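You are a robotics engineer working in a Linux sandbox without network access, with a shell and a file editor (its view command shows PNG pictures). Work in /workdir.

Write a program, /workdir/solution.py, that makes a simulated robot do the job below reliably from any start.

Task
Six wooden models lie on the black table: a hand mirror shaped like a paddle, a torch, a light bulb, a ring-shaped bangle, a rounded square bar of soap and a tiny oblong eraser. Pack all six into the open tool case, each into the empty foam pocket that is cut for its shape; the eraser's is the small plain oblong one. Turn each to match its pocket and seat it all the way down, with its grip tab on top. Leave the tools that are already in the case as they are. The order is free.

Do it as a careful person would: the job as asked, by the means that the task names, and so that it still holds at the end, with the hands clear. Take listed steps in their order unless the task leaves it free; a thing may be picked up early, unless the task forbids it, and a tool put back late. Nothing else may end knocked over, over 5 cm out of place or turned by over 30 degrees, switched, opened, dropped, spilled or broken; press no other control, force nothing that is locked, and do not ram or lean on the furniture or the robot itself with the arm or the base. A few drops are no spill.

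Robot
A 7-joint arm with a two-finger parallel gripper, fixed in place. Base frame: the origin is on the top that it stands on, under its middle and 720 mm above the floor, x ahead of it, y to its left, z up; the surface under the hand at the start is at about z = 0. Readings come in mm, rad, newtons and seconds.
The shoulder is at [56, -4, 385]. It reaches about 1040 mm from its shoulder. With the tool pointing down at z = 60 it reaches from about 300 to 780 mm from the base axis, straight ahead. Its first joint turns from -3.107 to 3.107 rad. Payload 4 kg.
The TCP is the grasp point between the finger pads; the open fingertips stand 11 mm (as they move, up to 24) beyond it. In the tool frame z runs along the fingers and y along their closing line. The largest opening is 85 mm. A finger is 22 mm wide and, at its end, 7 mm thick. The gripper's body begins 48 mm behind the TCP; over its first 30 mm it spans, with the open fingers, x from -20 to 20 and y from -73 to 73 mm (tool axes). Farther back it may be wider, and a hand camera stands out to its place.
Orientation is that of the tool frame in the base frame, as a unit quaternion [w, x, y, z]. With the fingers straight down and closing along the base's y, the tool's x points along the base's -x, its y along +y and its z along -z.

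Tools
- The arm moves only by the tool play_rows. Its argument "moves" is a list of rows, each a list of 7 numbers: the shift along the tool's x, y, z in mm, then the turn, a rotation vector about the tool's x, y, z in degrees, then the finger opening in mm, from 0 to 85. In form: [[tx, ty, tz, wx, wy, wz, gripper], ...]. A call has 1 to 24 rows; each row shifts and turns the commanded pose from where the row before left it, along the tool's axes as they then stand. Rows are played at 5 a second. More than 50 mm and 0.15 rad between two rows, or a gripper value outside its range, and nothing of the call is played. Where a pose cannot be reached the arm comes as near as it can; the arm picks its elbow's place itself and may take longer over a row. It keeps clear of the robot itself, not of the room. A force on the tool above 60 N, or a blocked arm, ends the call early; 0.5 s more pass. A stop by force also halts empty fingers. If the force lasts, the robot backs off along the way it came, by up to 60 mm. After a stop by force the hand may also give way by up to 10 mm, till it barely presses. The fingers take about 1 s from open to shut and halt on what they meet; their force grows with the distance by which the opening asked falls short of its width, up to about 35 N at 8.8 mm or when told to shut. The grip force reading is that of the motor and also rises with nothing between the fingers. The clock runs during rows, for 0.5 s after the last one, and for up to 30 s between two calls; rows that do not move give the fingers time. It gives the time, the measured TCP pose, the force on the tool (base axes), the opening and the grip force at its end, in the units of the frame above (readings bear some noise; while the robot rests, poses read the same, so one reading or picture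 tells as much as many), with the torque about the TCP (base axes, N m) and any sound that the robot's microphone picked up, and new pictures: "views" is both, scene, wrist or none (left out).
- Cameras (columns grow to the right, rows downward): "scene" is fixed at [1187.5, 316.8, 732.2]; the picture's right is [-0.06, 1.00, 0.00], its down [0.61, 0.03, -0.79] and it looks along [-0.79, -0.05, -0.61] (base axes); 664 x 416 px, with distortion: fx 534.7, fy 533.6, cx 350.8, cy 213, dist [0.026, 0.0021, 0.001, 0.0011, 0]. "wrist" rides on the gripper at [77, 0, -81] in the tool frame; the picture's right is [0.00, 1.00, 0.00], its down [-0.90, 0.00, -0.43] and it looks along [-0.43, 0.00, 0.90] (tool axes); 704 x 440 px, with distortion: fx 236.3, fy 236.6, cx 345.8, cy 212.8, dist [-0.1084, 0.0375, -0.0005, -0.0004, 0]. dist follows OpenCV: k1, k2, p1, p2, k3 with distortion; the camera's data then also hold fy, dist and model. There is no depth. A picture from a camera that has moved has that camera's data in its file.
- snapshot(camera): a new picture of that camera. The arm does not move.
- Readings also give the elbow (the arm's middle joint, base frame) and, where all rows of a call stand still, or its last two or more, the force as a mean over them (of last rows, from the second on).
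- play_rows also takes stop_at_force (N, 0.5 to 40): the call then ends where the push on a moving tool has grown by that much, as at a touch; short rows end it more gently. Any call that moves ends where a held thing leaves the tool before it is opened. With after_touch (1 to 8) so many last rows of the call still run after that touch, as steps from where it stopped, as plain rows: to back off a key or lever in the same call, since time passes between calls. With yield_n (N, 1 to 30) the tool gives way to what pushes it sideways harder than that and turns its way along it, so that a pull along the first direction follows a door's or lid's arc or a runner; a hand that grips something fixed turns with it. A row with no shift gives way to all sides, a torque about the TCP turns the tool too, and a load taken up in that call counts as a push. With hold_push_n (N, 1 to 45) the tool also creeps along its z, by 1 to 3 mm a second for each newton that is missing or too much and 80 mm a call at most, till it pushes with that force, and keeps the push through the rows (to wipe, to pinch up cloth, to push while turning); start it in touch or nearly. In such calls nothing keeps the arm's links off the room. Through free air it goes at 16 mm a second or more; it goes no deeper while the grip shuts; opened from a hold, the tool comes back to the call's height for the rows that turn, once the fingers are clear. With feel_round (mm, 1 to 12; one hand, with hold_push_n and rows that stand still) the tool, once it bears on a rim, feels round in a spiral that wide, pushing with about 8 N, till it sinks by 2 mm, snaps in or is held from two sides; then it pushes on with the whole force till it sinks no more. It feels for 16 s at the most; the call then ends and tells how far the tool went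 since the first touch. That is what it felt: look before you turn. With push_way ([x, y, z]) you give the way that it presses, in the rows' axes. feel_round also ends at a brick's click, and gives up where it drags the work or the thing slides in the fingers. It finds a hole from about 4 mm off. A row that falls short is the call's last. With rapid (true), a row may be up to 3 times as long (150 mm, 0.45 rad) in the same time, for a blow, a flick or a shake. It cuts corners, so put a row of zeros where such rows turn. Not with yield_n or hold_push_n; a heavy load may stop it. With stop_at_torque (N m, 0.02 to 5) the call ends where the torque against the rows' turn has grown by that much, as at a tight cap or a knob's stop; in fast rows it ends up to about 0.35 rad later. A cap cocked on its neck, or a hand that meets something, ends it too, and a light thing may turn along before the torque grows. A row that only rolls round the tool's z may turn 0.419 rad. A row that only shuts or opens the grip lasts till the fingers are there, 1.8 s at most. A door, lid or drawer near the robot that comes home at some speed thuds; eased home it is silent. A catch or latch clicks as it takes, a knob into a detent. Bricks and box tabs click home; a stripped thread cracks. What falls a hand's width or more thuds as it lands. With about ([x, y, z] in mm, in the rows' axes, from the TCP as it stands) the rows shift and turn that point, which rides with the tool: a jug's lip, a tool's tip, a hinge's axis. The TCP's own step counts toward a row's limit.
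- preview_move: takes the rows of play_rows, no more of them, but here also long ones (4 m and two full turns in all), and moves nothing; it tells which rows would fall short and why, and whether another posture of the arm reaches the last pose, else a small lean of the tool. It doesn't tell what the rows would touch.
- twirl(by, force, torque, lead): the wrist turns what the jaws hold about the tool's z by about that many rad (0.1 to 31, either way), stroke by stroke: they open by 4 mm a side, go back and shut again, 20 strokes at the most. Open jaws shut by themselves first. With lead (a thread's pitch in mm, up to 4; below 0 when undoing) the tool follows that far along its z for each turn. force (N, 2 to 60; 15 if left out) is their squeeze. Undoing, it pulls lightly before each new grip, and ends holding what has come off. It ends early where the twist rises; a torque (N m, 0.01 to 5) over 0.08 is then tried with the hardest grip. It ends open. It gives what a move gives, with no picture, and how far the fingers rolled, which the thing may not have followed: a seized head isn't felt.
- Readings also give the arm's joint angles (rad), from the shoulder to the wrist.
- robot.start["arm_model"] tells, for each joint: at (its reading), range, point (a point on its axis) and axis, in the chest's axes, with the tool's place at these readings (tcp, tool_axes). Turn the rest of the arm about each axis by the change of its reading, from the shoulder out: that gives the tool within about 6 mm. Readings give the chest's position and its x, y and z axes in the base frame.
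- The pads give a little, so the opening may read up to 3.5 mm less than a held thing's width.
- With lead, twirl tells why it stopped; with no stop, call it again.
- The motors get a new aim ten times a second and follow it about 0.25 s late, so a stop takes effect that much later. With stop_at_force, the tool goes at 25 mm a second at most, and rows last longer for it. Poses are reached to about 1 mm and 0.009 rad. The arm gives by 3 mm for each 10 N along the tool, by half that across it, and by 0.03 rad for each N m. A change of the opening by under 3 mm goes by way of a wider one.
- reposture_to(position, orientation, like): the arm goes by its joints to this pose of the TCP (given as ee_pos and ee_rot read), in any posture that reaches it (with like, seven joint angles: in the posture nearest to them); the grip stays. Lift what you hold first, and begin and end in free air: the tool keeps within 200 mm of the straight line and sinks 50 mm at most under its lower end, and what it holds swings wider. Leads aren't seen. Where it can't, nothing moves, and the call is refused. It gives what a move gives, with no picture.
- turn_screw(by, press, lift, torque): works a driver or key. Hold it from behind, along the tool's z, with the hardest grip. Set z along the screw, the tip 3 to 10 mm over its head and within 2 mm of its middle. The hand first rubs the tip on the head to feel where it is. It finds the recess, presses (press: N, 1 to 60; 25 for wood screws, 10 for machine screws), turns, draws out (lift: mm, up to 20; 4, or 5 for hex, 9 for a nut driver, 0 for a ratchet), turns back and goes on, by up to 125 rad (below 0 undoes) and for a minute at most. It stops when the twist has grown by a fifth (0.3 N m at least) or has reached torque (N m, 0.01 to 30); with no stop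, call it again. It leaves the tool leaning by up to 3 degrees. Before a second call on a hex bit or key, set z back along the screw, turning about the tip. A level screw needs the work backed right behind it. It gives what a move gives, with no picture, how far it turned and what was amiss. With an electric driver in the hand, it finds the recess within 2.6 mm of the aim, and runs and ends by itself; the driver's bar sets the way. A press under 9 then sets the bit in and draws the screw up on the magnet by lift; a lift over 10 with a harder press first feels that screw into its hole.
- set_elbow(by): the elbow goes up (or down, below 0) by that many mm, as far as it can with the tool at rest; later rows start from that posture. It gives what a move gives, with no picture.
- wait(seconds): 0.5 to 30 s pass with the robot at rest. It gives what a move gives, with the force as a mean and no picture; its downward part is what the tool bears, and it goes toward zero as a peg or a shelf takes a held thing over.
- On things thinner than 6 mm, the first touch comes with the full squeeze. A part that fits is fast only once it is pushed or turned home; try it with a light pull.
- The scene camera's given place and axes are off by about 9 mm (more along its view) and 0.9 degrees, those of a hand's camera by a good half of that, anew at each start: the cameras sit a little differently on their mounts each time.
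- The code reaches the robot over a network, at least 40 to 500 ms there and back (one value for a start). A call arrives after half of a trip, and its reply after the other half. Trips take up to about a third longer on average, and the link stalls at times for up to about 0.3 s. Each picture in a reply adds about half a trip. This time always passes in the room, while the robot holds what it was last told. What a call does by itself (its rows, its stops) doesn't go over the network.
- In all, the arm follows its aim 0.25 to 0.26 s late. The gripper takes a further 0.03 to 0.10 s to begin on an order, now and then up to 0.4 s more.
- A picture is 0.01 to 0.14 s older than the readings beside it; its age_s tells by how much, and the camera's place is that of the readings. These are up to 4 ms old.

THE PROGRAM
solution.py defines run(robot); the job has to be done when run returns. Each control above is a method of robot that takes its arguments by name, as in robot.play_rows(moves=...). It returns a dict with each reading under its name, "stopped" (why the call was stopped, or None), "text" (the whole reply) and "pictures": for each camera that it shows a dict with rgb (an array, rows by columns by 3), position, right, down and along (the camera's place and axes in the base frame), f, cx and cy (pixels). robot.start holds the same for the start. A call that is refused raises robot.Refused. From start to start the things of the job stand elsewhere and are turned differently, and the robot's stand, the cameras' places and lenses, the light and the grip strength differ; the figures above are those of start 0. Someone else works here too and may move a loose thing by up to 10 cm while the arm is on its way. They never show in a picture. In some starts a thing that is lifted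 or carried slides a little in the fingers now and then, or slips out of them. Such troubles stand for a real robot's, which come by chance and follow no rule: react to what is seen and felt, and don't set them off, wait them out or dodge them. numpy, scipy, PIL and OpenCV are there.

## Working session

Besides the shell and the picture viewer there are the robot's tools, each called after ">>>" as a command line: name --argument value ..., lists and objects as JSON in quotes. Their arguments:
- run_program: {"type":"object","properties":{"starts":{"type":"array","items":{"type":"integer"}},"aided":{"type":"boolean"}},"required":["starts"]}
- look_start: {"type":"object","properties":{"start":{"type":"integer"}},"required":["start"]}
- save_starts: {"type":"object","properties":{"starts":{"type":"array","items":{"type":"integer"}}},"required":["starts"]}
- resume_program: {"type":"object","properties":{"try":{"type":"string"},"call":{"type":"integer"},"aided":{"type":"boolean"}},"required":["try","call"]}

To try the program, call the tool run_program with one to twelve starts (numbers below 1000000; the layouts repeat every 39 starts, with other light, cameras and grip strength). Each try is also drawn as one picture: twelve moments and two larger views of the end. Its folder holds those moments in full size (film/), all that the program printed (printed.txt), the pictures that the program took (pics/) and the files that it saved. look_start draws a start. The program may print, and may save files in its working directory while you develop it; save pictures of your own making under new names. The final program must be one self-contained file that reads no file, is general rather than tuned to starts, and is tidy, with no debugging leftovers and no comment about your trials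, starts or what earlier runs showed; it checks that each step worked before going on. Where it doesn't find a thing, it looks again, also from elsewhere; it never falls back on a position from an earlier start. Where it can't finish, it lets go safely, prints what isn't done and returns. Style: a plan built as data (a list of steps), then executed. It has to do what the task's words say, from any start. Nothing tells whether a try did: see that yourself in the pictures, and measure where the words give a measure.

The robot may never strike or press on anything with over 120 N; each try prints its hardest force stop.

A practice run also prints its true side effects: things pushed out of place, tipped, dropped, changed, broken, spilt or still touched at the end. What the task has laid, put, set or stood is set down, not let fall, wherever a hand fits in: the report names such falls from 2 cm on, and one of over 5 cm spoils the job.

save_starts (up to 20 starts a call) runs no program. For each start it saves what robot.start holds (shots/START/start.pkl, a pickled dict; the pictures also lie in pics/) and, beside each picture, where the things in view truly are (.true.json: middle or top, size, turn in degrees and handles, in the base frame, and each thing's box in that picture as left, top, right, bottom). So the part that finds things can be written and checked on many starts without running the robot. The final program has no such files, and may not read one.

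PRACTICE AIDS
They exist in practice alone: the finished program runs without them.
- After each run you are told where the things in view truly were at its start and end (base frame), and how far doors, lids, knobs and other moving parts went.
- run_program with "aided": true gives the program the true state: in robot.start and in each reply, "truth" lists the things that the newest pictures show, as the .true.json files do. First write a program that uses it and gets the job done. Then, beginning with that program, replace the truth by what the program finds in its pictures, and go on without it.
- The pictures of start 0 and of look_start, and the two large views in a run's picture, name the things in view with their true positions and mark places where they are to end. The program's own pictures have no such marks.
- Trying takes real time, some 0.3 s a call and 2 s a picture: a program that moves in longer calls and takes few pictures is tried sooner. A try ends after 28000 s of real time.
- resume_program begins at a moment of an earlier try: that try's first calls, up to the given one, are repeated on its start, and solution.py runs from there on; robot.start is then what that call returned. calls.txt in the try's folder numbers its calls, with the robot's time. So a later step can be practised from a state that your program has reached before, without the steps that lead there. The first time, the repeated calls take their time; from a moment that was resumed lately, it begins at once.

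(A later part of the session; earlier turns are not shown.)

View /workdir/dev/m1.png

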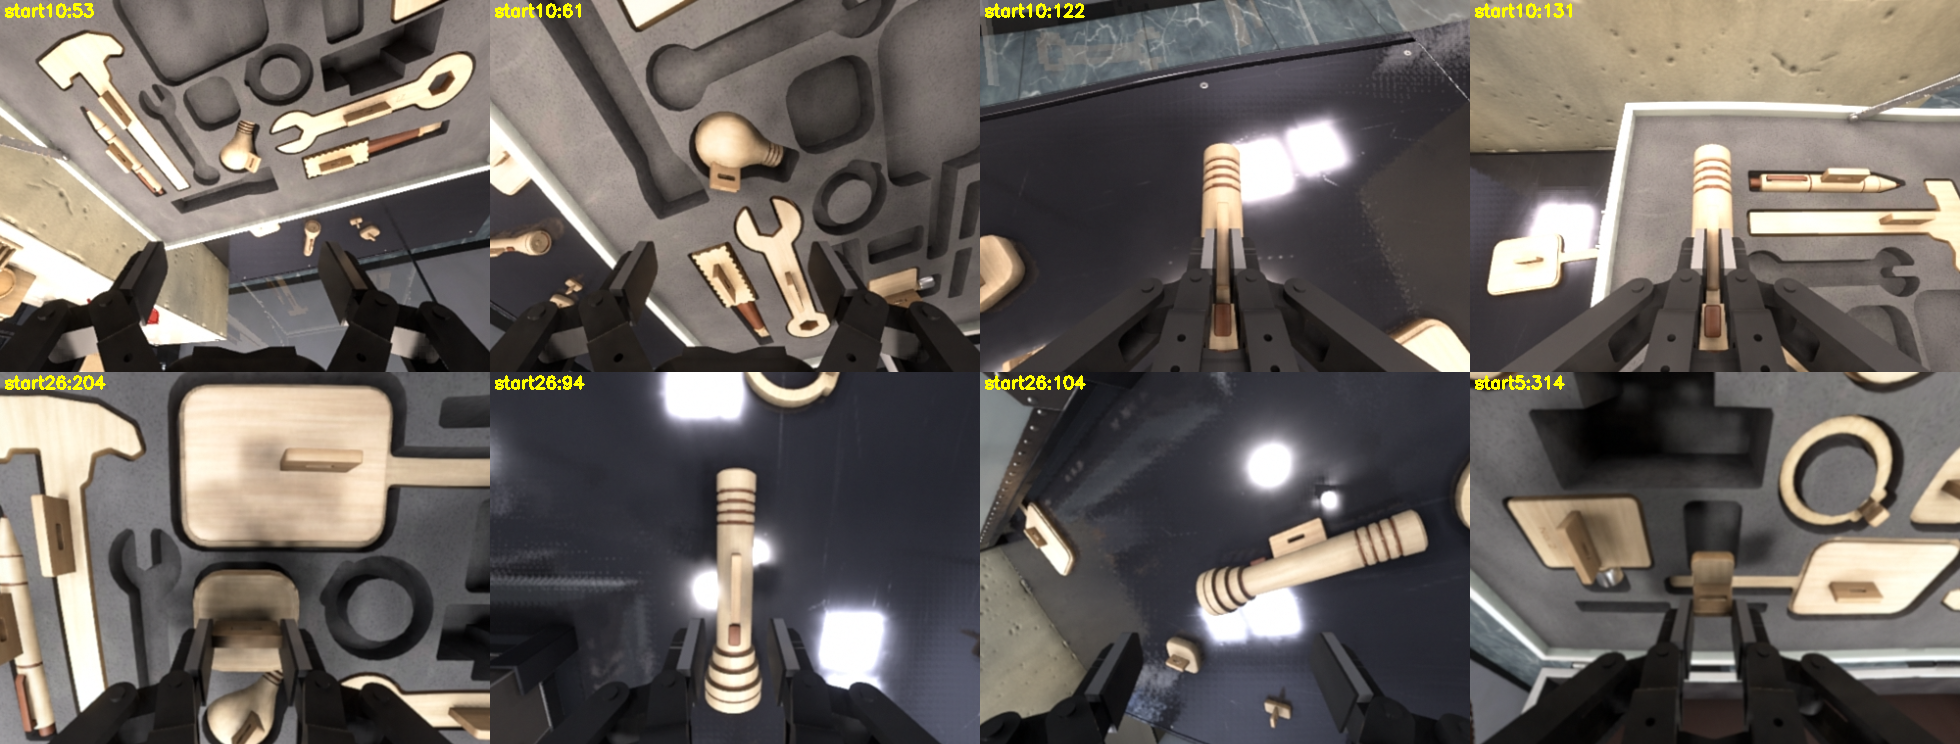

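```bash
cd /workdir/dev; ls; wc -l src/*.py wrap.py; cat build.sh; cat src/a_head.py src/b_shapes.py
```

```text
ba.py
ba_004_start27.pkl
ba_004_start3.pkl
build.sh
chk.py
env.py
env2.py
exp2.py
explib.py
ld.py
lib.py
m1.png
m2.png
mont.py
o1.txt
o2.txt
objv.py
old
ortho.png
ortho.py
rp.py
sh.py
shapefit.py
src
t1.py
t2.py
t3.py
t4.py
t5.py
t6.py
t7.py
t8.py
tab.py
wrap.py
  101 src/a_head.py
  171 src/b_shapes.py
  388 src/c_vision.py
  216 src/d_arm.py
  237 src/e_plan.py
  409 src/f_job.py
   68 wrap.py
 1590 total
#!/bin/bash
cd /workdir/dev; cat src/*.py > ../solution.py; [ "$1" = final ] || cat wrap.py >> ../solution.py; cd ..; python -c "import solution"; rm -rf __pycache__; wc -l solution.py
"""Pack six wooden models into the foam pockets of a tool case.

Lengths are in mm and angles in rad. A pose is a 4 x 4 matrix. The case's frame has its origin
on the table below the foam, x along the hinge and y from the lid towards the latches.
"""
import itertools
from contextlib import suppress
from dataclasses import dataclass, replace
from functools import cache, cached_property, partial

import cv2
import numpy as np
from scipy.sparse.csgraph import dijkstra
from scipy.spatial import ConvexHull
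from scipy.spatial.transform import Rotation


class Setback(Exception):
    """A step did not work."""


# ---------------------------------------------------------------------------------- geometry

def pose(shift=(0, 0, 0), turn=(0, 0, 0)):
    """The pose with this origin and this rotation vector or matrix."""
    result = np.eye(4)
    result[:3, :3] = turn if np.ndim(turn) == 2 else cv2.Rodrigues(np.array(turn, float))[0]
    result[:3, 3] = shift
    return result


def flat_pose(x, y, yaw, z=0.0):
    return pose((x, y, z), (0, 0, yaw))


def inverse(frame):
    return pose(-frame[:3, :3].T @ frame[:3, 3], frame[:3, :3].T)


def apply(frame, points):
    return np.asarray(points, float) @ frame[:3, :3].T + frame[:3, 3]


def carry(frames, points):
    """The same points in each of many frames."""
    return points @ frames[:, :3, :3].transpose(0, 2, 1) + frames[:, None, :3, 3]


def shifted(frame, shift):
    return pose(shift) @ frame


def raised(frame, height):
    return shifted(frame, (0, 0, height))


def turned_about(point, turn):
    """The motion that turns by this rotation vector about a point."""
    return pose(point, turn) @ pose(-np.asarray(point))


def turn_vector(matrix):
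    return Rotation.from_matrix(matrix[..., :3, :3]).as_rotvec()


def yaw_of(frame):
    return np.arctan2(frame[1, 0], frame[0, 0])


def tilt_of(frame):
    return np.arccos(np.clip(frame[2, 2], -1, 1))


def length(vectors):
    return np.linalg.norm(vectors, axis=-1)


def unit(vectors):
    vectors = np.asarray(vectors, float)
    return vectors / np.maximum(length(vectors), 1e-9)[..., None]


def difference(a, b):
    """Distance and angle between two poses."""
    return length(a[:3, 3] - b[:3, 3]), length(turn_vector(inverse(a) @ b))


def box_distance(points, low, high):
    """Signed distance from an axis-aligned box."""
    outside = np.array([np.maximum(low[k] - points[..., k], points[..., k] - high[k]) for k in range(3)])
    return np.sqrt((np.maximum(outside, 0) ** 2).sum(0)) + np.minimum(outside.max(0), 0)


def rod_distance(points, a, b, radius):
    a, along = np.asarray(a, float), np.subtract(b, a)
    share = np.clip((points - a) @ along / (along @ along), 0, 1)
    return length(points - a - share[..., None] * along) - radius


TOOL_DOWN = pose(turn=(0, np.pi, 0))


# ------------------------------------------------------------- shapes of the models and foam

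def arc(x, y, radii, first=0, last=360, count=25):
    angles = np.radians(np.linspace(first, last, count))
    return np.column_stack([np.cos(angles), np.sin(angles)]) * radii + (x, y)


def oblong(x0, x1, y0, y1, radius):
    """A rectangle with round corners, anticlockwise."""
    x0, x1, y0, y1 = x0 + radius, x1 - radius, y0 + radius, y1 - radius
    corners = [(x1, y1), (x0, y1), (x0, y0), (x1, y0)]
    return np.vstack([arc(x, y, radius, 90 * k, 90 * k + 90, 5) for k, (x, y) in enumerate(corners)])


def both_sides(half):
    """An outline from its half with positive y, listed towards negative x."""
    half = np.array(half, float)
    return np.vstack([half, half[::-1] * (1, -1)])


def prism(outline, *heights):
    return np.array([(x, y, z) for z in heights for x, y in outline], float)


def block(low, high):
    return np.array(list(itertools.product(*zip(low, high))), float)


def turned(*profile):
    """A solid round the x axis, from pairs of x and radius."""
    return np.array([(x, y, z) for x, radius in profile for y, z in arc(0, 0, radius)[:-1]])


@dataclass(eq=False)
class Shape:
    """A model, standing on z = 0 with its tab up and along x."""
    name: str
    body: list                  # convex parts, as their corners
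    tab: np.ndarray             # pose of the middle of the tab's top
    tab_size: tuple             # length, thickness, height
    centre: tuple               # of its weight
    pocket: np.ndarray          # outline of its pocket
    seat: np.ndarray            # its pose in the case when packed
    symmetry: int = 1           # in how many turns it fits the pocket
    axle: np.ndarray = None     # frame whose x is the axis on which it can roll

    @cached_property
    def parts(self):
        long, thick, high = self.tab_size
        return [*self.body, apply(self.tab, block((-long / 2, -thick / 2, -high), (long / 2, thick / 2, 0)))]

    @cached_property
    def corners(self):
        return np.vstack(self.parts)

    @cached_property
    def radius(self):
        return length(self.corners - self.centre).max()

    @cached_property
    def boxes(self):
        """A few boxes that hold all of it."""
        parts = self.parts if len(self.body) < 5 else [np.vstack(self.body), self.parts[-1]]
        return [(part.min(0), part.max(0)) for part in parts]

    @cached_property
    def cloud(self):
        """Points spread through its boxes."""
        return np.array([point for low, high in self.boxes for point in itertools.product(
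            *(np.linspace(a, b, 2 + int((b - a) / 30)) for a, b in zip(low, high)))])

    @cached_property
    def seats(self):
        return [self.seat @ flat_pose(0, 0, 2 * np.pi * k / self.symmetry) for k in range(self.symmetry)]

    @cached_property
    def rests(self):
        """The poses in which it can lie with its centre over the origin, upright first."""
        if self.axle is not None:
            rolls = (0, 0.5, -0.5, 1, -1, 1.5, -1.5, 2, -2)
            frames = [self.axle @ pose(turn=(roll, 0, 0)) @ inverse(self.axle) for roll in rolls]
        else:
            planes = ConvexHull(self.corners - self.centre).equations
            downs, heights = planes[:, :3], -planes[:, 3]
            stable = ((downs * heights[:, None]) @ downs.T - heights).max(1) < 0.01
            frames = [np.eye(4)]
            for down in downs[stable]:
                if all(frame[2, :3] @ down > -0.9 for frame in frames):
                    turn = Rotation.align_vectors([(0, 0, -1)], [down])[0].as_matrix()
                    frames.append(pose((0, 0, -(self.corners @ turn[2]).min()), turn))
        return [shifted(frame, -apply(frame, self.centre) * (1, 1, 0)) for frame in frames]

    def distance(self, points):
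        return np.min([box_distance(points, *box) for box in self.boxes], axis=0)


def mirror_shape():
    body = [prism(oblong(-10, 129, -52, 52, 18.5), 0, 12.4), prism(oblong(-129.7, 0, -8.7, 8.7, 4), 0, 12)]
    pocket = both_sides([*arc(112, 34, 21, 0, 90, 6), *arc(8, 34, 21, 90, 180, 6), (-13, 12),
                         *arc(-125, 4, 8, 90, 180, 4)])
    return Shape("mirror", body, pose((43.3, 0, 35.6)), (44, 7, 20), (43, 0, 7), pocket,
                 flat_pose(-6, -96.8, 0, 189))


def torch_shape():
    axle = pose((0, 0, 22.7), (0, -0.065, 0))
    body = [apply(axle, turned((x, radius), (98.8, radius)))
            for x, radius in ((-97.6, 15.5), (50.1, 19.2), (63.7, 22.9), (77.5, 26.5))]
    pocket = both_sides([(102, 29.4), (73, 29.4), (43, 19.8), (-102, 19.8)])
    return Shape("torch", body, axle @ pose((-11.1, 0, 33.8)), (49.6, 7, 20), (18, 0, 24), pocket,
                 flat_pose(142, 155.6, np.pi, 173), axle=axle)


def bulb_shape():
    axle = pose((-16.4, 0, 27.9), (0, 0.266, 0))
    body = [turned(*arc(0, 0, 28, 180, 60, 10), (25.1, 17.5)), turned((25.1, 17.5), (37.6, 12.8)),
            turned((37.6, 12.8), (55.2, 12.4), (61.7, 4))]
    pocket = both_sides([(47.5, 13), (44, 15.5), (20, 16.5), (12, 20), *arc(-17, 0, 31, 55, 180, 10)])
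    return Shape("bulb", [apply(axle, part) for part in body], pose((-4.3, 0, 72.5), (0, 0.231, 0)),
                 (26, 7.5, 20), (-9, 0, 27), pocket, flat_pose(71, 79, np.radians(-128), 165), axle=axle)


def bangle_shape():
    outer, inner = arc(0.5, 1.7, (34, 38.4)), arc(0.5, 1.7, (25.5, 29.1))
    body = [prism([*outer[k:k + 2], *inner[k:k + 2]], 0, 12.4) for k in range(len(outer) - 1)]
    body.append(prism(oblong(-14, 14, -39.2, -29, 3), 0, 12.4))
    pocket = np.array([*arc(0, 1.5, (36.7, 41), -62, 242), (-17, -39), (-13, -42.5), (13, -42.5), (17, -39)])
    return Shape("bangle", body, pose((0, -32.5, 31.2)), (11.5, 7.3, 18.4), (0, -2, 7), pocket,
                 flat_pose(-14, -2.1, np.radians(60), 191))


def soap_shape():
    body = [np.vstack([prism(oblong(-31, 31, -31, 31, 17), 5.8, 15.8),
                       prism(oblong(-27, 27, -27, 27, 13), 0, 21.6)])]
    return Shape("soap", body, pose((0, 0, 38.5)), (35.2, 7, 20.5), (0, 0, 12), oblong(-34, 34, -34, 34, 21),
                 flat_pose(80, -0.9, 0, 185), symmetry=4)


def eraser_shape():
    return Shape("eraser", [prism(oblong(-12, 12, -20, 20, 4.6), 0, 8.7)], pose((0, 0, 31)), (22, 5.3, 21),
                 (0, 0, 8), oblong(-20, 20, -31.7, 31.7, 8), flat_pose(-96, -46.9, 0, 193), symmetry=2)


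SHAPES = [bulb_shape(), torch_shape(), mirror_shape(), soap_shape(), bangle_shape(), eraser_shape()]
FOAM_TOP = 209
FOAM = oblong(-314.5, 340.5, -221, 254, 1)
OTHER_POCKETS = [
    oblong(-235, -137.3, -137.6, -120.1, 4),
    oblong(-118.8, -40.4, -136.2, -120.5, 4),
    np.array([(-194.4, -5.6), (-64.8, -5.6), (-64.8, 37.4), (-96, 37.4), (-96, 54.6), (-163.2, 54.6),
              (-163.2, 37.4), (-194.4, 37.4)]),
    np.array([*arc(146.2, 105.3, 23.2, -57, 237, 15), *arc(146.2, -35, 24.5, 121, 243, 8), (140.5, -53),
              (140.5, -32), (151.9, -32), (151.9, -53), *arc(146.2, -35, 24.5, -63, 59, 8)]),
]
PACKED_TOOLS = [
    oblong(-241, -146, -74, -12, 5),
    oblong(-117, -15, 135, 175, 1),
    np.array([(-228, 148), (-117, 142), (-117, 168), (-228, 162)]),
    np.array([*arc(-211, 80.5, 32.5, 30, 330, 15), *arc(-12, 82.5, 34, 208, 335, 8), (-18, 69), (-26, 82.5),
              (-18, 96), *arc(-12, 82.5, 34, 25, 152, 8)]),
    np.array([(186.5, 116), (186.5, -85), (177, -105), (144, -103), (149, -121), (171, -133), (203, -138),
              (251, -136), (251, -101), (212, -107), (212, 116)]),
    np.array([(237, 100), (237, -40), (246, -66), (257, -40), (257, 100)]),
]



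def pocket_outline(shape):
    return apply(shape.seat, prism(shape.pocket, 0))[:, :2]
```

```bash
cd /workdir/dev; cat src/c_vision.py
```

```text
# ------------------------------------------------------------------------------------ vision

GOOD_FIT = 0.55                 # the score from which a fit is believed


def tool_pose(reading):
    return pose(reading["ee_pos"], Rotation.from_quat(np.roll(reading["ee_rot"], -1)).as_matrix())


def picture_pose(picture):
    axes = np.column_stack([picture["right"], picture["down"], picture["along"]])
    return pose(picture["position"], Rotation.from_matrix(axes).as_matrix())


def sample(image, pixels):
    """Interpolated values at a 2-D array of pixel places."""
    return cv2.remap(image, pixels.astype(np.float32), None, cv2.INTER_LINEAR,
                     borderMode=cv2.BORDER_REPLICATE)


def disc(radius):
    return cv2.getStructuringElement(cv2.MORPH_ELLIPSE, (2 * radius + 1,) * 2)


def fill(image, outline, value=1):
    cv2.fillPoly(image, [np.round(np.reshape(outline, (-1, 2)) * 16).astype(np.int32)], value, shift=4)


def hull(points):
    """Indices of the convex hull, anticlockwise as a picture shows it."""
    return cv2.convexHull(np.float32(points), clockwise=True, returnPoints=False)[:, 0]


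def ramp(values, low, high):
    return np.clip((values - low) / (high - low), 0, 1)


def fingertip(gap):
    """How far the fingertips stand beyond the TCP."""
    return np.interp(gap, (0, 20, 40, 60, 85), (24, 23.7, 22, 18.6, 11))


def hand_parts(gap):
    """The parts of the hand that its own camera sees, in the tool's frame."""
    tip, inner = fingertip(gap), gap / 2
    link = np.vstack([block((-14, inner, tip - 56), (14, inner + 27, tip - 49)),
                      block((-18, 0, -80), (18, 64, -66))])
    finger = [block((-11, inner, tip - 41), (11, inner + 8, tip)),
              block((-13, inner, tip - 52), (13, inner + 15, tip - 40)), link]
    return finger + [part * (1, -1, 1) for part in finger] + [block((-22, -30, -90), (22, 30, -47))]


@dataclass
class Camera:
    """What is learnt about a camera: where it sits on its carrier, and its colour cast."""
    mount: np.ndarray
    blue_gain: float = 1.03


class View:
    """One picture, and the pose of what carries its camera."""

    def __init__(self, picture, camera, carrier, gap=None):
        self.rgb = np.asarray(picture["rgb"], np.float32)
        self.camera, self.carrier, self.gap = camera, carrier, gap
        self.focal = np.array([picture["f"], picture.get("fy", picture["f"])])
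        self.centre = np.array([picture["cx"], picture["cy"]])
        self.lens = picture.get("dist", np.zeros(5))
        self.develop()

    @property
    def eye(self):
        return self.carrier @ self.camera.mount

    def develop(self):
        """Works out the maps of wood, of what may be wood, of shade and of what the hand leaves free."""
        red, blue = self.rgb[..., 0], self.rgb[..., 2]
        warm = ramp(red - self.camera.blue_gain * blue, 5, 40)
        # Overexposed wood is as white as glare, but it ends sharply where glare fades out.
        crisp = ramp(cv2.morphologyEx(red, cv2.MORPH_GRADIENT, disc(2)), 120, 165)
        pale = ramp(red, 90, 250) * cv2.GaussianBlur(cv2.dilate(crisp, disc(3)), (0, 0), 1.5)
        self.wood = np.dstack([warm, np.maximum(warm, pale)]).astype(np.float32)
        self.solid = np.maximum(warm, ramp(red, 170, 230)).astype(np.float32)
        self.shade = -2.5 * np.log(cv2.GaussianBlur(blue + self.rgb[..., 1], (0, 0), 0.6) + 30)
        self.free = np.pad(np.ones_like(red, bool)[5:-5, 5:-5], 5)
        if self.gap is not None:
            self.free &= ~self.cover(hand_parts(self.gap), self.carrier)

    def cover(self, parts, frame):
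        """The pixels that convex parts take up, with a small border."""
        covered = np.zeros(self.rgb.shape[:2], np.uint8)
        for part in parts:
            local = apply(inverse(self.eye) @ frame, part)
            if local[:, 2].min() > 5:
                fill(covered, self.pixels(along_outline(local[hull(local[:, :2] / local[:, 2:])], 3)[0]))
        return cv2.dilate(covered, disc(4)) > 0

    def pixels(self, local):
        """Pixel places of points in the camera's frame."""
        flat = local[..., :2] / np.maximum(local[..., 2:], 1)
        flat = flat / np.maximum(length(flat) / 2.2, 1)[..., None]
        x, y = flat[..., 0], flat[..., 1]
        k1, k2, p1, p2, k3 = self.lens
        r = x * x + y * y
        scale = 1 + r * (k1 + r * (k2 + r * k3)) + 2 * (p1 * y + p2 * x)
        return np.stack([x * scale + p2 * r, y * scale + p1 * r], -1) * self.focal + self.centre

    def project(self, points):
        return self.pixels(apply(inverse(self.eye), points))

    def shows(self, points, room=None):
        """Which points are in the picture, and hidden by neither the hand nor the room."""
        local = apply(inverse(self.eye), points)
        limit = np.array(self.free.shape[::-1]) - 1
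        place = np.clip(np.round(self.pixels(local)), 0, limit).astype(int)
        seen = (self.free[place[..., 1], place[..., 0]] > 0) & (local[..., 2] > 20)
        return seen & ~room.hides(self.eye[:3, 3], points) if room else seen


def along_outline(corners, step, drawn=None):
    """Evenly spaced points on a closed outline, with its direction at each."""
    sides = np.roll(corners, -1, 0) - corners
    spans = length(sides if drawn is None else np.roll(drawn, -1, 0) - drawn) + 1e-9
    ends = np.cumsum(spans)
    places = np.arange(step / 2, ends[-1], step)
    side = np.searchsorted(ends, places)
    share = 1 - (ends[side] - places) / spans[side]
    return corners[side] + share[:, None] * sides[side], unit(sides[side])


def foam_edges(outlines, layer):
    rims = [along_outline(prism(outline, FOAM_TOP), 5) for outline in outlines]
    return (*map(np.vstack, zip(*rims)), layer)


def shape_edges(shape, view, frame):
    """Points on the silhouette of the model's body, on that of its tab, and round the tab's shaded faces."""
    eye = apply(inverse(frame), view.eye[:3, 3])
    to_eye = inverse(view.eye) @ frame

    def drawn(points):
        local = apply(to_eye, points)
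        return np.clip(local[:, :2] / np.maximum(local[:, 2:], 10), -2.5, 2.5) * view.focal

    extent = drawn(shape.corners)
    origin, size = extent.min(0) - 4, np.ptp(extent, axis=0) + 9
    step = max(1.5, size.max() / 50)
    mask, rims = np.zeros(size[::-1].astype(int), np.uint8), []
    for part in shape.parts:
        flat = drawn(part)
        rim = hull(flat)
        fill(mask, flat[rim] - origin)
        rims.append(along_outline(part[rim], step, flat[rim]))
    points, directions = map(np.vstack, zip(*rims))
    flat = drawn(points)
    beyond = flat + 1.8 * unit(drawn(points + 0.1 * directions) - flat)[:, ::-1] * (-1, 1) - origin
    column, row = np.round(beyond).astype(int).T
    outer, on_tab = mask[row, column] == 0, np.arange(len(points))[::-1] < len(rims[-1][0])
    edges = [(points[which], directions[which], "wood") for which in (outer & ~on_tab, outer & on_tab)]
    foot, top = shape.parts[-1][[(0, 4, 6, 2) * 2, (1, 5, 7, 3) * 2], :]
    faces = [np.float32(drawn([foot[k], foot[k + 1], top[k + 1], top[k]])) for k in range(4)]
    facing = [-cv2.contourArea(face, oriented=True) > 1.1 * cv2.arcLength(face, True) for face in faces]
    if any(facing) and apply(inverse(shape.tab), eye)[2] > -shape.tab_size[2]:
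        first = next(k for k in range(4) if facing[k] and not facing[k - 1])
        run = slice(first, first + sum(facing) + 1)
        rim = np.vstack([foot[run], top[run][::-1]])
        edges.append((*along_outline(rim, step, drawn(rim)), "shade"))
    return edges


def find_edges(view, frame, edges, reach, room):
    """Looks across each expected edge for the step in the picture.

    Returns the visible points, their normals, the places found and each step's strength.
    """
    found = []
    for points, directions, layer in edges:
        seen = view.shows(apply(frame, points), room)
        if not seen.any():
            continue
        points, directions = points[seen], directions[seen]
        pixels = view.project(apply(frame, points))
        normals = unit(view.project(apply(frame, points + 0.1 * directions)) - pixels)[:, ::-1] * (-1, 1)
        offsets = np.arange(-reach - 2, reach + 2.1, 0.5)
        profile = sample(getattr(view, layer), pixels[:, None] + offsets[:, None] * normals[:, None])
        steps = profile[:, :-6] + profile[:, 1:-5] - profile[:, 5:-1] - profile[:, 6:]
        steps = np.atleast_3d(steps).max(2) / 2
        offsets = offsets[3:-3]
        best = 1 + np.argmax((np.tanh(steps) * (1 - 0.4 * (offsets / reach) ** 2))[:, 1:-1], 1)
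        before, peak, after = (steps[np.arange(len(best)), best + k] for k in (-1, 0, 1))
        fine = np.clip(0.25 * (after - before) / np.maximum(2 * peak - before - after, 1e-3), -0.5, 0.5)
        places = pixels + (offsets[best] + fine)[:, None] * normals
        found.append((points, normals, places, ramp(peak, 0.12, 0.45)))
    return [np.concatenate(column) for column in zip(*found)]


@dataclass
class Fit:
    frame: np.ndarray
    score: float                # share of the expected edges that the pictures bear out
    seen: float                 # share of the expected edges that are in view


def judge(views, edges_of, frame, room=None):
    support, expected = [np.zeros(0)], 0
    for view in views:
        edges = edges_of(view, frame)
        expected += sum(len(points) for points, _, _ in edges)
        found = find_edges(view, frame, edges, 3, room)
        if found:
            points, _, places, strength = found
            miss = length(view.project(apply(frame, points)) - places)
            slack = 0.8 + 0.6 * view.focal[0] / length(apply(frame, points) - view.eye[:3, 3])
            support.append(strength * np.exp(-0.5 * (miss / slack) ** 2))
    support = np.concatenate(support)
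    return Fit(frame, support.sum() / max(len(support), 15), len(support) / max(expected, 1))


def refine(views, edges_of, frame, spread, reaches, axes=None, room=None, mount_spread=()):
    """Moves a frame till its edges meet those in the pictures.

    spread tells how far it may be off, along and about the given axes. With a mount_spread,
    the camera's mount is corrected as well.
    """
    axes = frame if axes is None else axes
    local, camera = inverse(axes) @ frame, views[0].camera
    mount, scales = camera.mount, np.array([*spread, *mount_spread], float)

    def unpack(values):
        values = values * scales
        return (axes @ pose(values[:3], values[3:6]) @ local,
                mount @ pose(values[6:9], values[9:]) if mount_spread else mount)

    def misses(values, matches):
        placed, mounted = unpack(values)
        return np.concatenate([
            ((view.pixels(apply(inverse(view.carrier @ mounted) @ placed, points)) - places) * normals).sum(1)
            for view, (points, normals, places, _) in matches])

    values, identity = np.zeros(len(scales)), np.eye(len(scales))
    for reach in reaches:
        matches = [(view, found) for view in views
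                   if (found := find_edges(view, frame, edges_of(view, frame), reach, room))]
        if not matches:
            break
        strength = np.concatenate([found[3] for _, found in matches])
        miss = misses(values, matches)
        rates = np.column_stack([(misses(values + 1e-3 * way, matches) - miss) / 1e-3 for way in identity])
        step = np.zeros(len(scales))
        for softness in (1.0, 0.5, 0.25, 0.25):
            weights = 0.5 * strength / (1 + ((miss + rates @ step) / (softness * reach)) ** 2)
            weighted = rates.T * weights
            step = -np.linalg.solve(weighted @ rates + identity, weighted @ miss + values)
        values = values + step
        frame, camera.mount = unpack(values)
    return judge(views, edges_of, frame, room)


def grid(low, high, cell, height):
    x, y = np.meshgrid(np.arange(low[0], high[0], cell), np.arange(low[1], high[1], cell))
    return np.stack([x, y, np.full(x.shape, height)], -1)


def spot_case(view, around, radius, turns, cell):
    """The case's rough pose from its white rim and the tools in it, and how well these match."""
    low, high = FOAM.min(0) - 12, FOAM.max(0) + 12
    light = np.full(grid(low, high, cell, 0).shape[:2], 230, np.float32)
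    wood = np.zeros_like(light)
    fill(light, (FOAM - low) / cell, 125)
    for outline in OTHER_POCKETS + [pocket_outline(shape) for shape in SHAPES]:
        fill(light, (outline - low) / cell, 85)
    for outline in PACKED_TOOLS:
        fill(light, (outline - low) / cell, 220)
        fill(wood, (outline - low) / cell, 1)
    ground, matches = grid(low - radius, high + radius, cell, FOAM_TOP), []
    red = np.ascontiguousarray(view.rgb[..., 0])
    warmth = ramp(red - view.rgb[..., 2], 12, 45)
    for turn in turns:
        frame = around @ flat_pose(0, 0, turn)
        points = apply(frame, ground)
        pixels, seen = view.project(points), view.shows(points)
        match = sum(cv2.matchTemplate(np.where(seen, sample(image, pixels), blank).astype(np.float32),
                                      cv2.GaussianBlur(template, (0, 0), 1), cv2.TM_CCOEFF_NORMED)
                    for image, template, blank in ((red, light, 120), (warmth, wood, 0.1)))
        _, score, _, place = cv2.minMaxLoc(match / 2)
        matches.append((frame @ flat_pose(*(np.array(place) * cell - radius), 0), score))
    return max(matches, key=lambda match: match[1])



def fit_case(views, case, spread, reaches, empty, mount_spread=()):
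    """Fits the rims of the foam and of its empty pockets."""
    edges = [foam_edges([FOAM, *OTHER_POCKETS, *map(pocket_outline, empty)], "shade")]
    if reaches[0] > 6:
        edges.append(foam_edges(PACKED_TOOLS, "wood"))
    return refine(views, lambda view, frame: edges, case, spread, reaches, mount_spread=mount_spread)


def fit_model(shape, views, frame, room, reaches=(8, 6, 4, 3, 2)):
    """Fits a model that lies still: true to the table, or any way in the case."""
    axes, spread = pose(apply(frame, shape.centre)), (8, 8, 0.5, 0.003, 0.003, 0.2)
    if frame[2, 3] > 100:
        spread = (6, 6, 6, 0.2, 0.2, 0.2)
    elif shape.axle is not None:
        axle = frame @ shape.axle
        across = unit(np.cross((0, 0, 1), axle[:3, 0]))
        axes = pose(axle[:3, 3], np.column_stack([axle[:3, 0], across, np.cross(axle[:3, 0], across)]))
        spread = (8, 8, 1.5, 0.3, 0.03, 0.2)
    elif tilt_of(frame) > 0.15:
        spread = (8, 8, 2, 0.15, 0.15, 0.2)
    return refine(views, partial(shape_edges, shape), frame, spread, reaches, axes, room)


def tab_score(shape, views, frame, room):
    return judge(views, lambda view, frame: shape_edges(shape, view, frame)[1:], frame, room).score


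def wood_patches(views, room, level):
    """Middle and radius of each patch on the table or foam that all views show as unknown wood."""
    low, high = (FOAM.min(0) + 8, FOAM.max(0) - 8) if level else np.array(TABLE)
    ground = apply(room.case, grid(low, high, 3, level + 7))
    wood, seen = np.uint8(room.without(*SHAPES).from_things(ground) > 3), False
    for view in views:
        solid, eye = view.solid.copy(), view.eye[:3, 3]
        for shape, frame in room.models.items():
            solid[view.cover(shape.parts, frame)] = 0
        shown = view.shows(ground, room) & (length(ground - eye) < 2.4 * (eye[2] - level))
        wood &= ~shown | (sample(solid, view.project(ground)) > 0.5)
        seen = seen | shown
    packed = np.zeros_like(wood)
    for outline in PACKED_TOOLS if level else ():
        fill(packed, (outline - low) / 3)
    wood = cv2.morphologyEx(wood & seen & ~cv2.dilate(packed, disc(2)), cv2.MORPH_CLOSE, disc(2))
    count, labels = cv2.connectedComponents(wood)
    patches = [np.float32(ground[labels == label][:, :2]) for label in range(1, count)]
    circles = [cv2.minEnclosingCircle(points) for points in patches if len(points) > 30]
    return [(np.array([*middle, level]), radius) for middle, radius in circles]


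def guess_poses(shape, views, room, middle, radius, rests):
    """Poses near a patch in which the model's shadow from each eye matches the wood; best first."""
    cell = max(1.5, shape.radius / 45)
    half, slide = cell * round((shape.radius + 55) / cell), cell * round(min(0.8 * radius + 6, 130) / cell)
    ground = middle + grid([-half - slide] * 2, [half + slide] * 2, cell, 0)
    maps = [np.float32(view.shows(ground, room) * (sample(view.solid, view.project(ground)) - 0.5))
            for view in views]
    guesses = []
    for rest, yaw in itertools.product(rests, np.radians(np.arange(0, 360, 7.5 if shape.radius > 80 else 15))):
        frame, match = pose(middle, (0, 0, yaw)) @ rest, 0
        for view, wood in zip(views, maps):
            eye, shadow = view.eye[:3, 3], np.zeros([round(2 * half / cell)] * 2, np.uint8)
            for part in shape.parts:
                rays = apply(frame, part) - eye
                flat = (eye - middle + rays * (middle[2] - eye[2]) / rays[:, 2:])[:, :2]
                fill(shadow, (flat[hull(flat)] + half) / cell)
            border = cv2.dilate(shadow, disc(4)) - shadow
            template = np.float32(shadow / max(shadow.sum(), 1) - border / max(border.sum(), 1))
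            match = match + cv2.matchTemplate(wood, template, cv2.TM_CCORR) / len(views)
        _, score, _, place = cv2.minMaxLoc(match)
        guesses.append((score, shifted(frame, (*(np.array(place) * cell - slide), 0))))
    return sorted(guesses, key=lambda guess: -guess[0])


def find_models(shapes, views, room, level=0, tipped=False):
    """The poses of those of the models that the views show on the table or the foam."""
    fits = []
    for middle, radius in wood_patches(views, room.without(*shapes), level):
        around = middle + prism(arc(0, 0, 0.7 * radius, count=9), 7)
        near = sorted((view for view in views if view.shows(around, room).mean() > 0.5),
                      key=lambda view: length(view.eye[:3, 3] - middle))[:3]
        for shape in shapes:
            if not near or radius < 0.4 * shape.radius:
                continue
            guesses = guess_poses(shape, near[:2], room, middle, radius, shape.rests[:None if tipped else 1])
            guesses = [frame for match, frame in guesses if match > max(0.35, guesses[0][0] - 0.15)]
            for frame in guesses[:6] + [frame for frame in guesses[6:] if tilt_of(frame) < 0.1][:2]:
                fit = fit_model(shape, near, frame, room)
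                if fit.score > GOOD_FIT:
                    merit = 0.3 * tab_score(shape, near, fit.frame, room) + 0.05 * (tilt_of(fit.frame) < 0.15)
                    fits.append((fit.score + merit, shape, fit.frame))
    found = {}
    for _, shape, frame in sorted(fits, key=lambda fit: -fit[0]):
        if shape not in found and all(other.distance(apply(inverse(place) @ frame, shape.centre)) > 0
                                      for other, place in found.items()):
            found[shape] = frame
    return found
```

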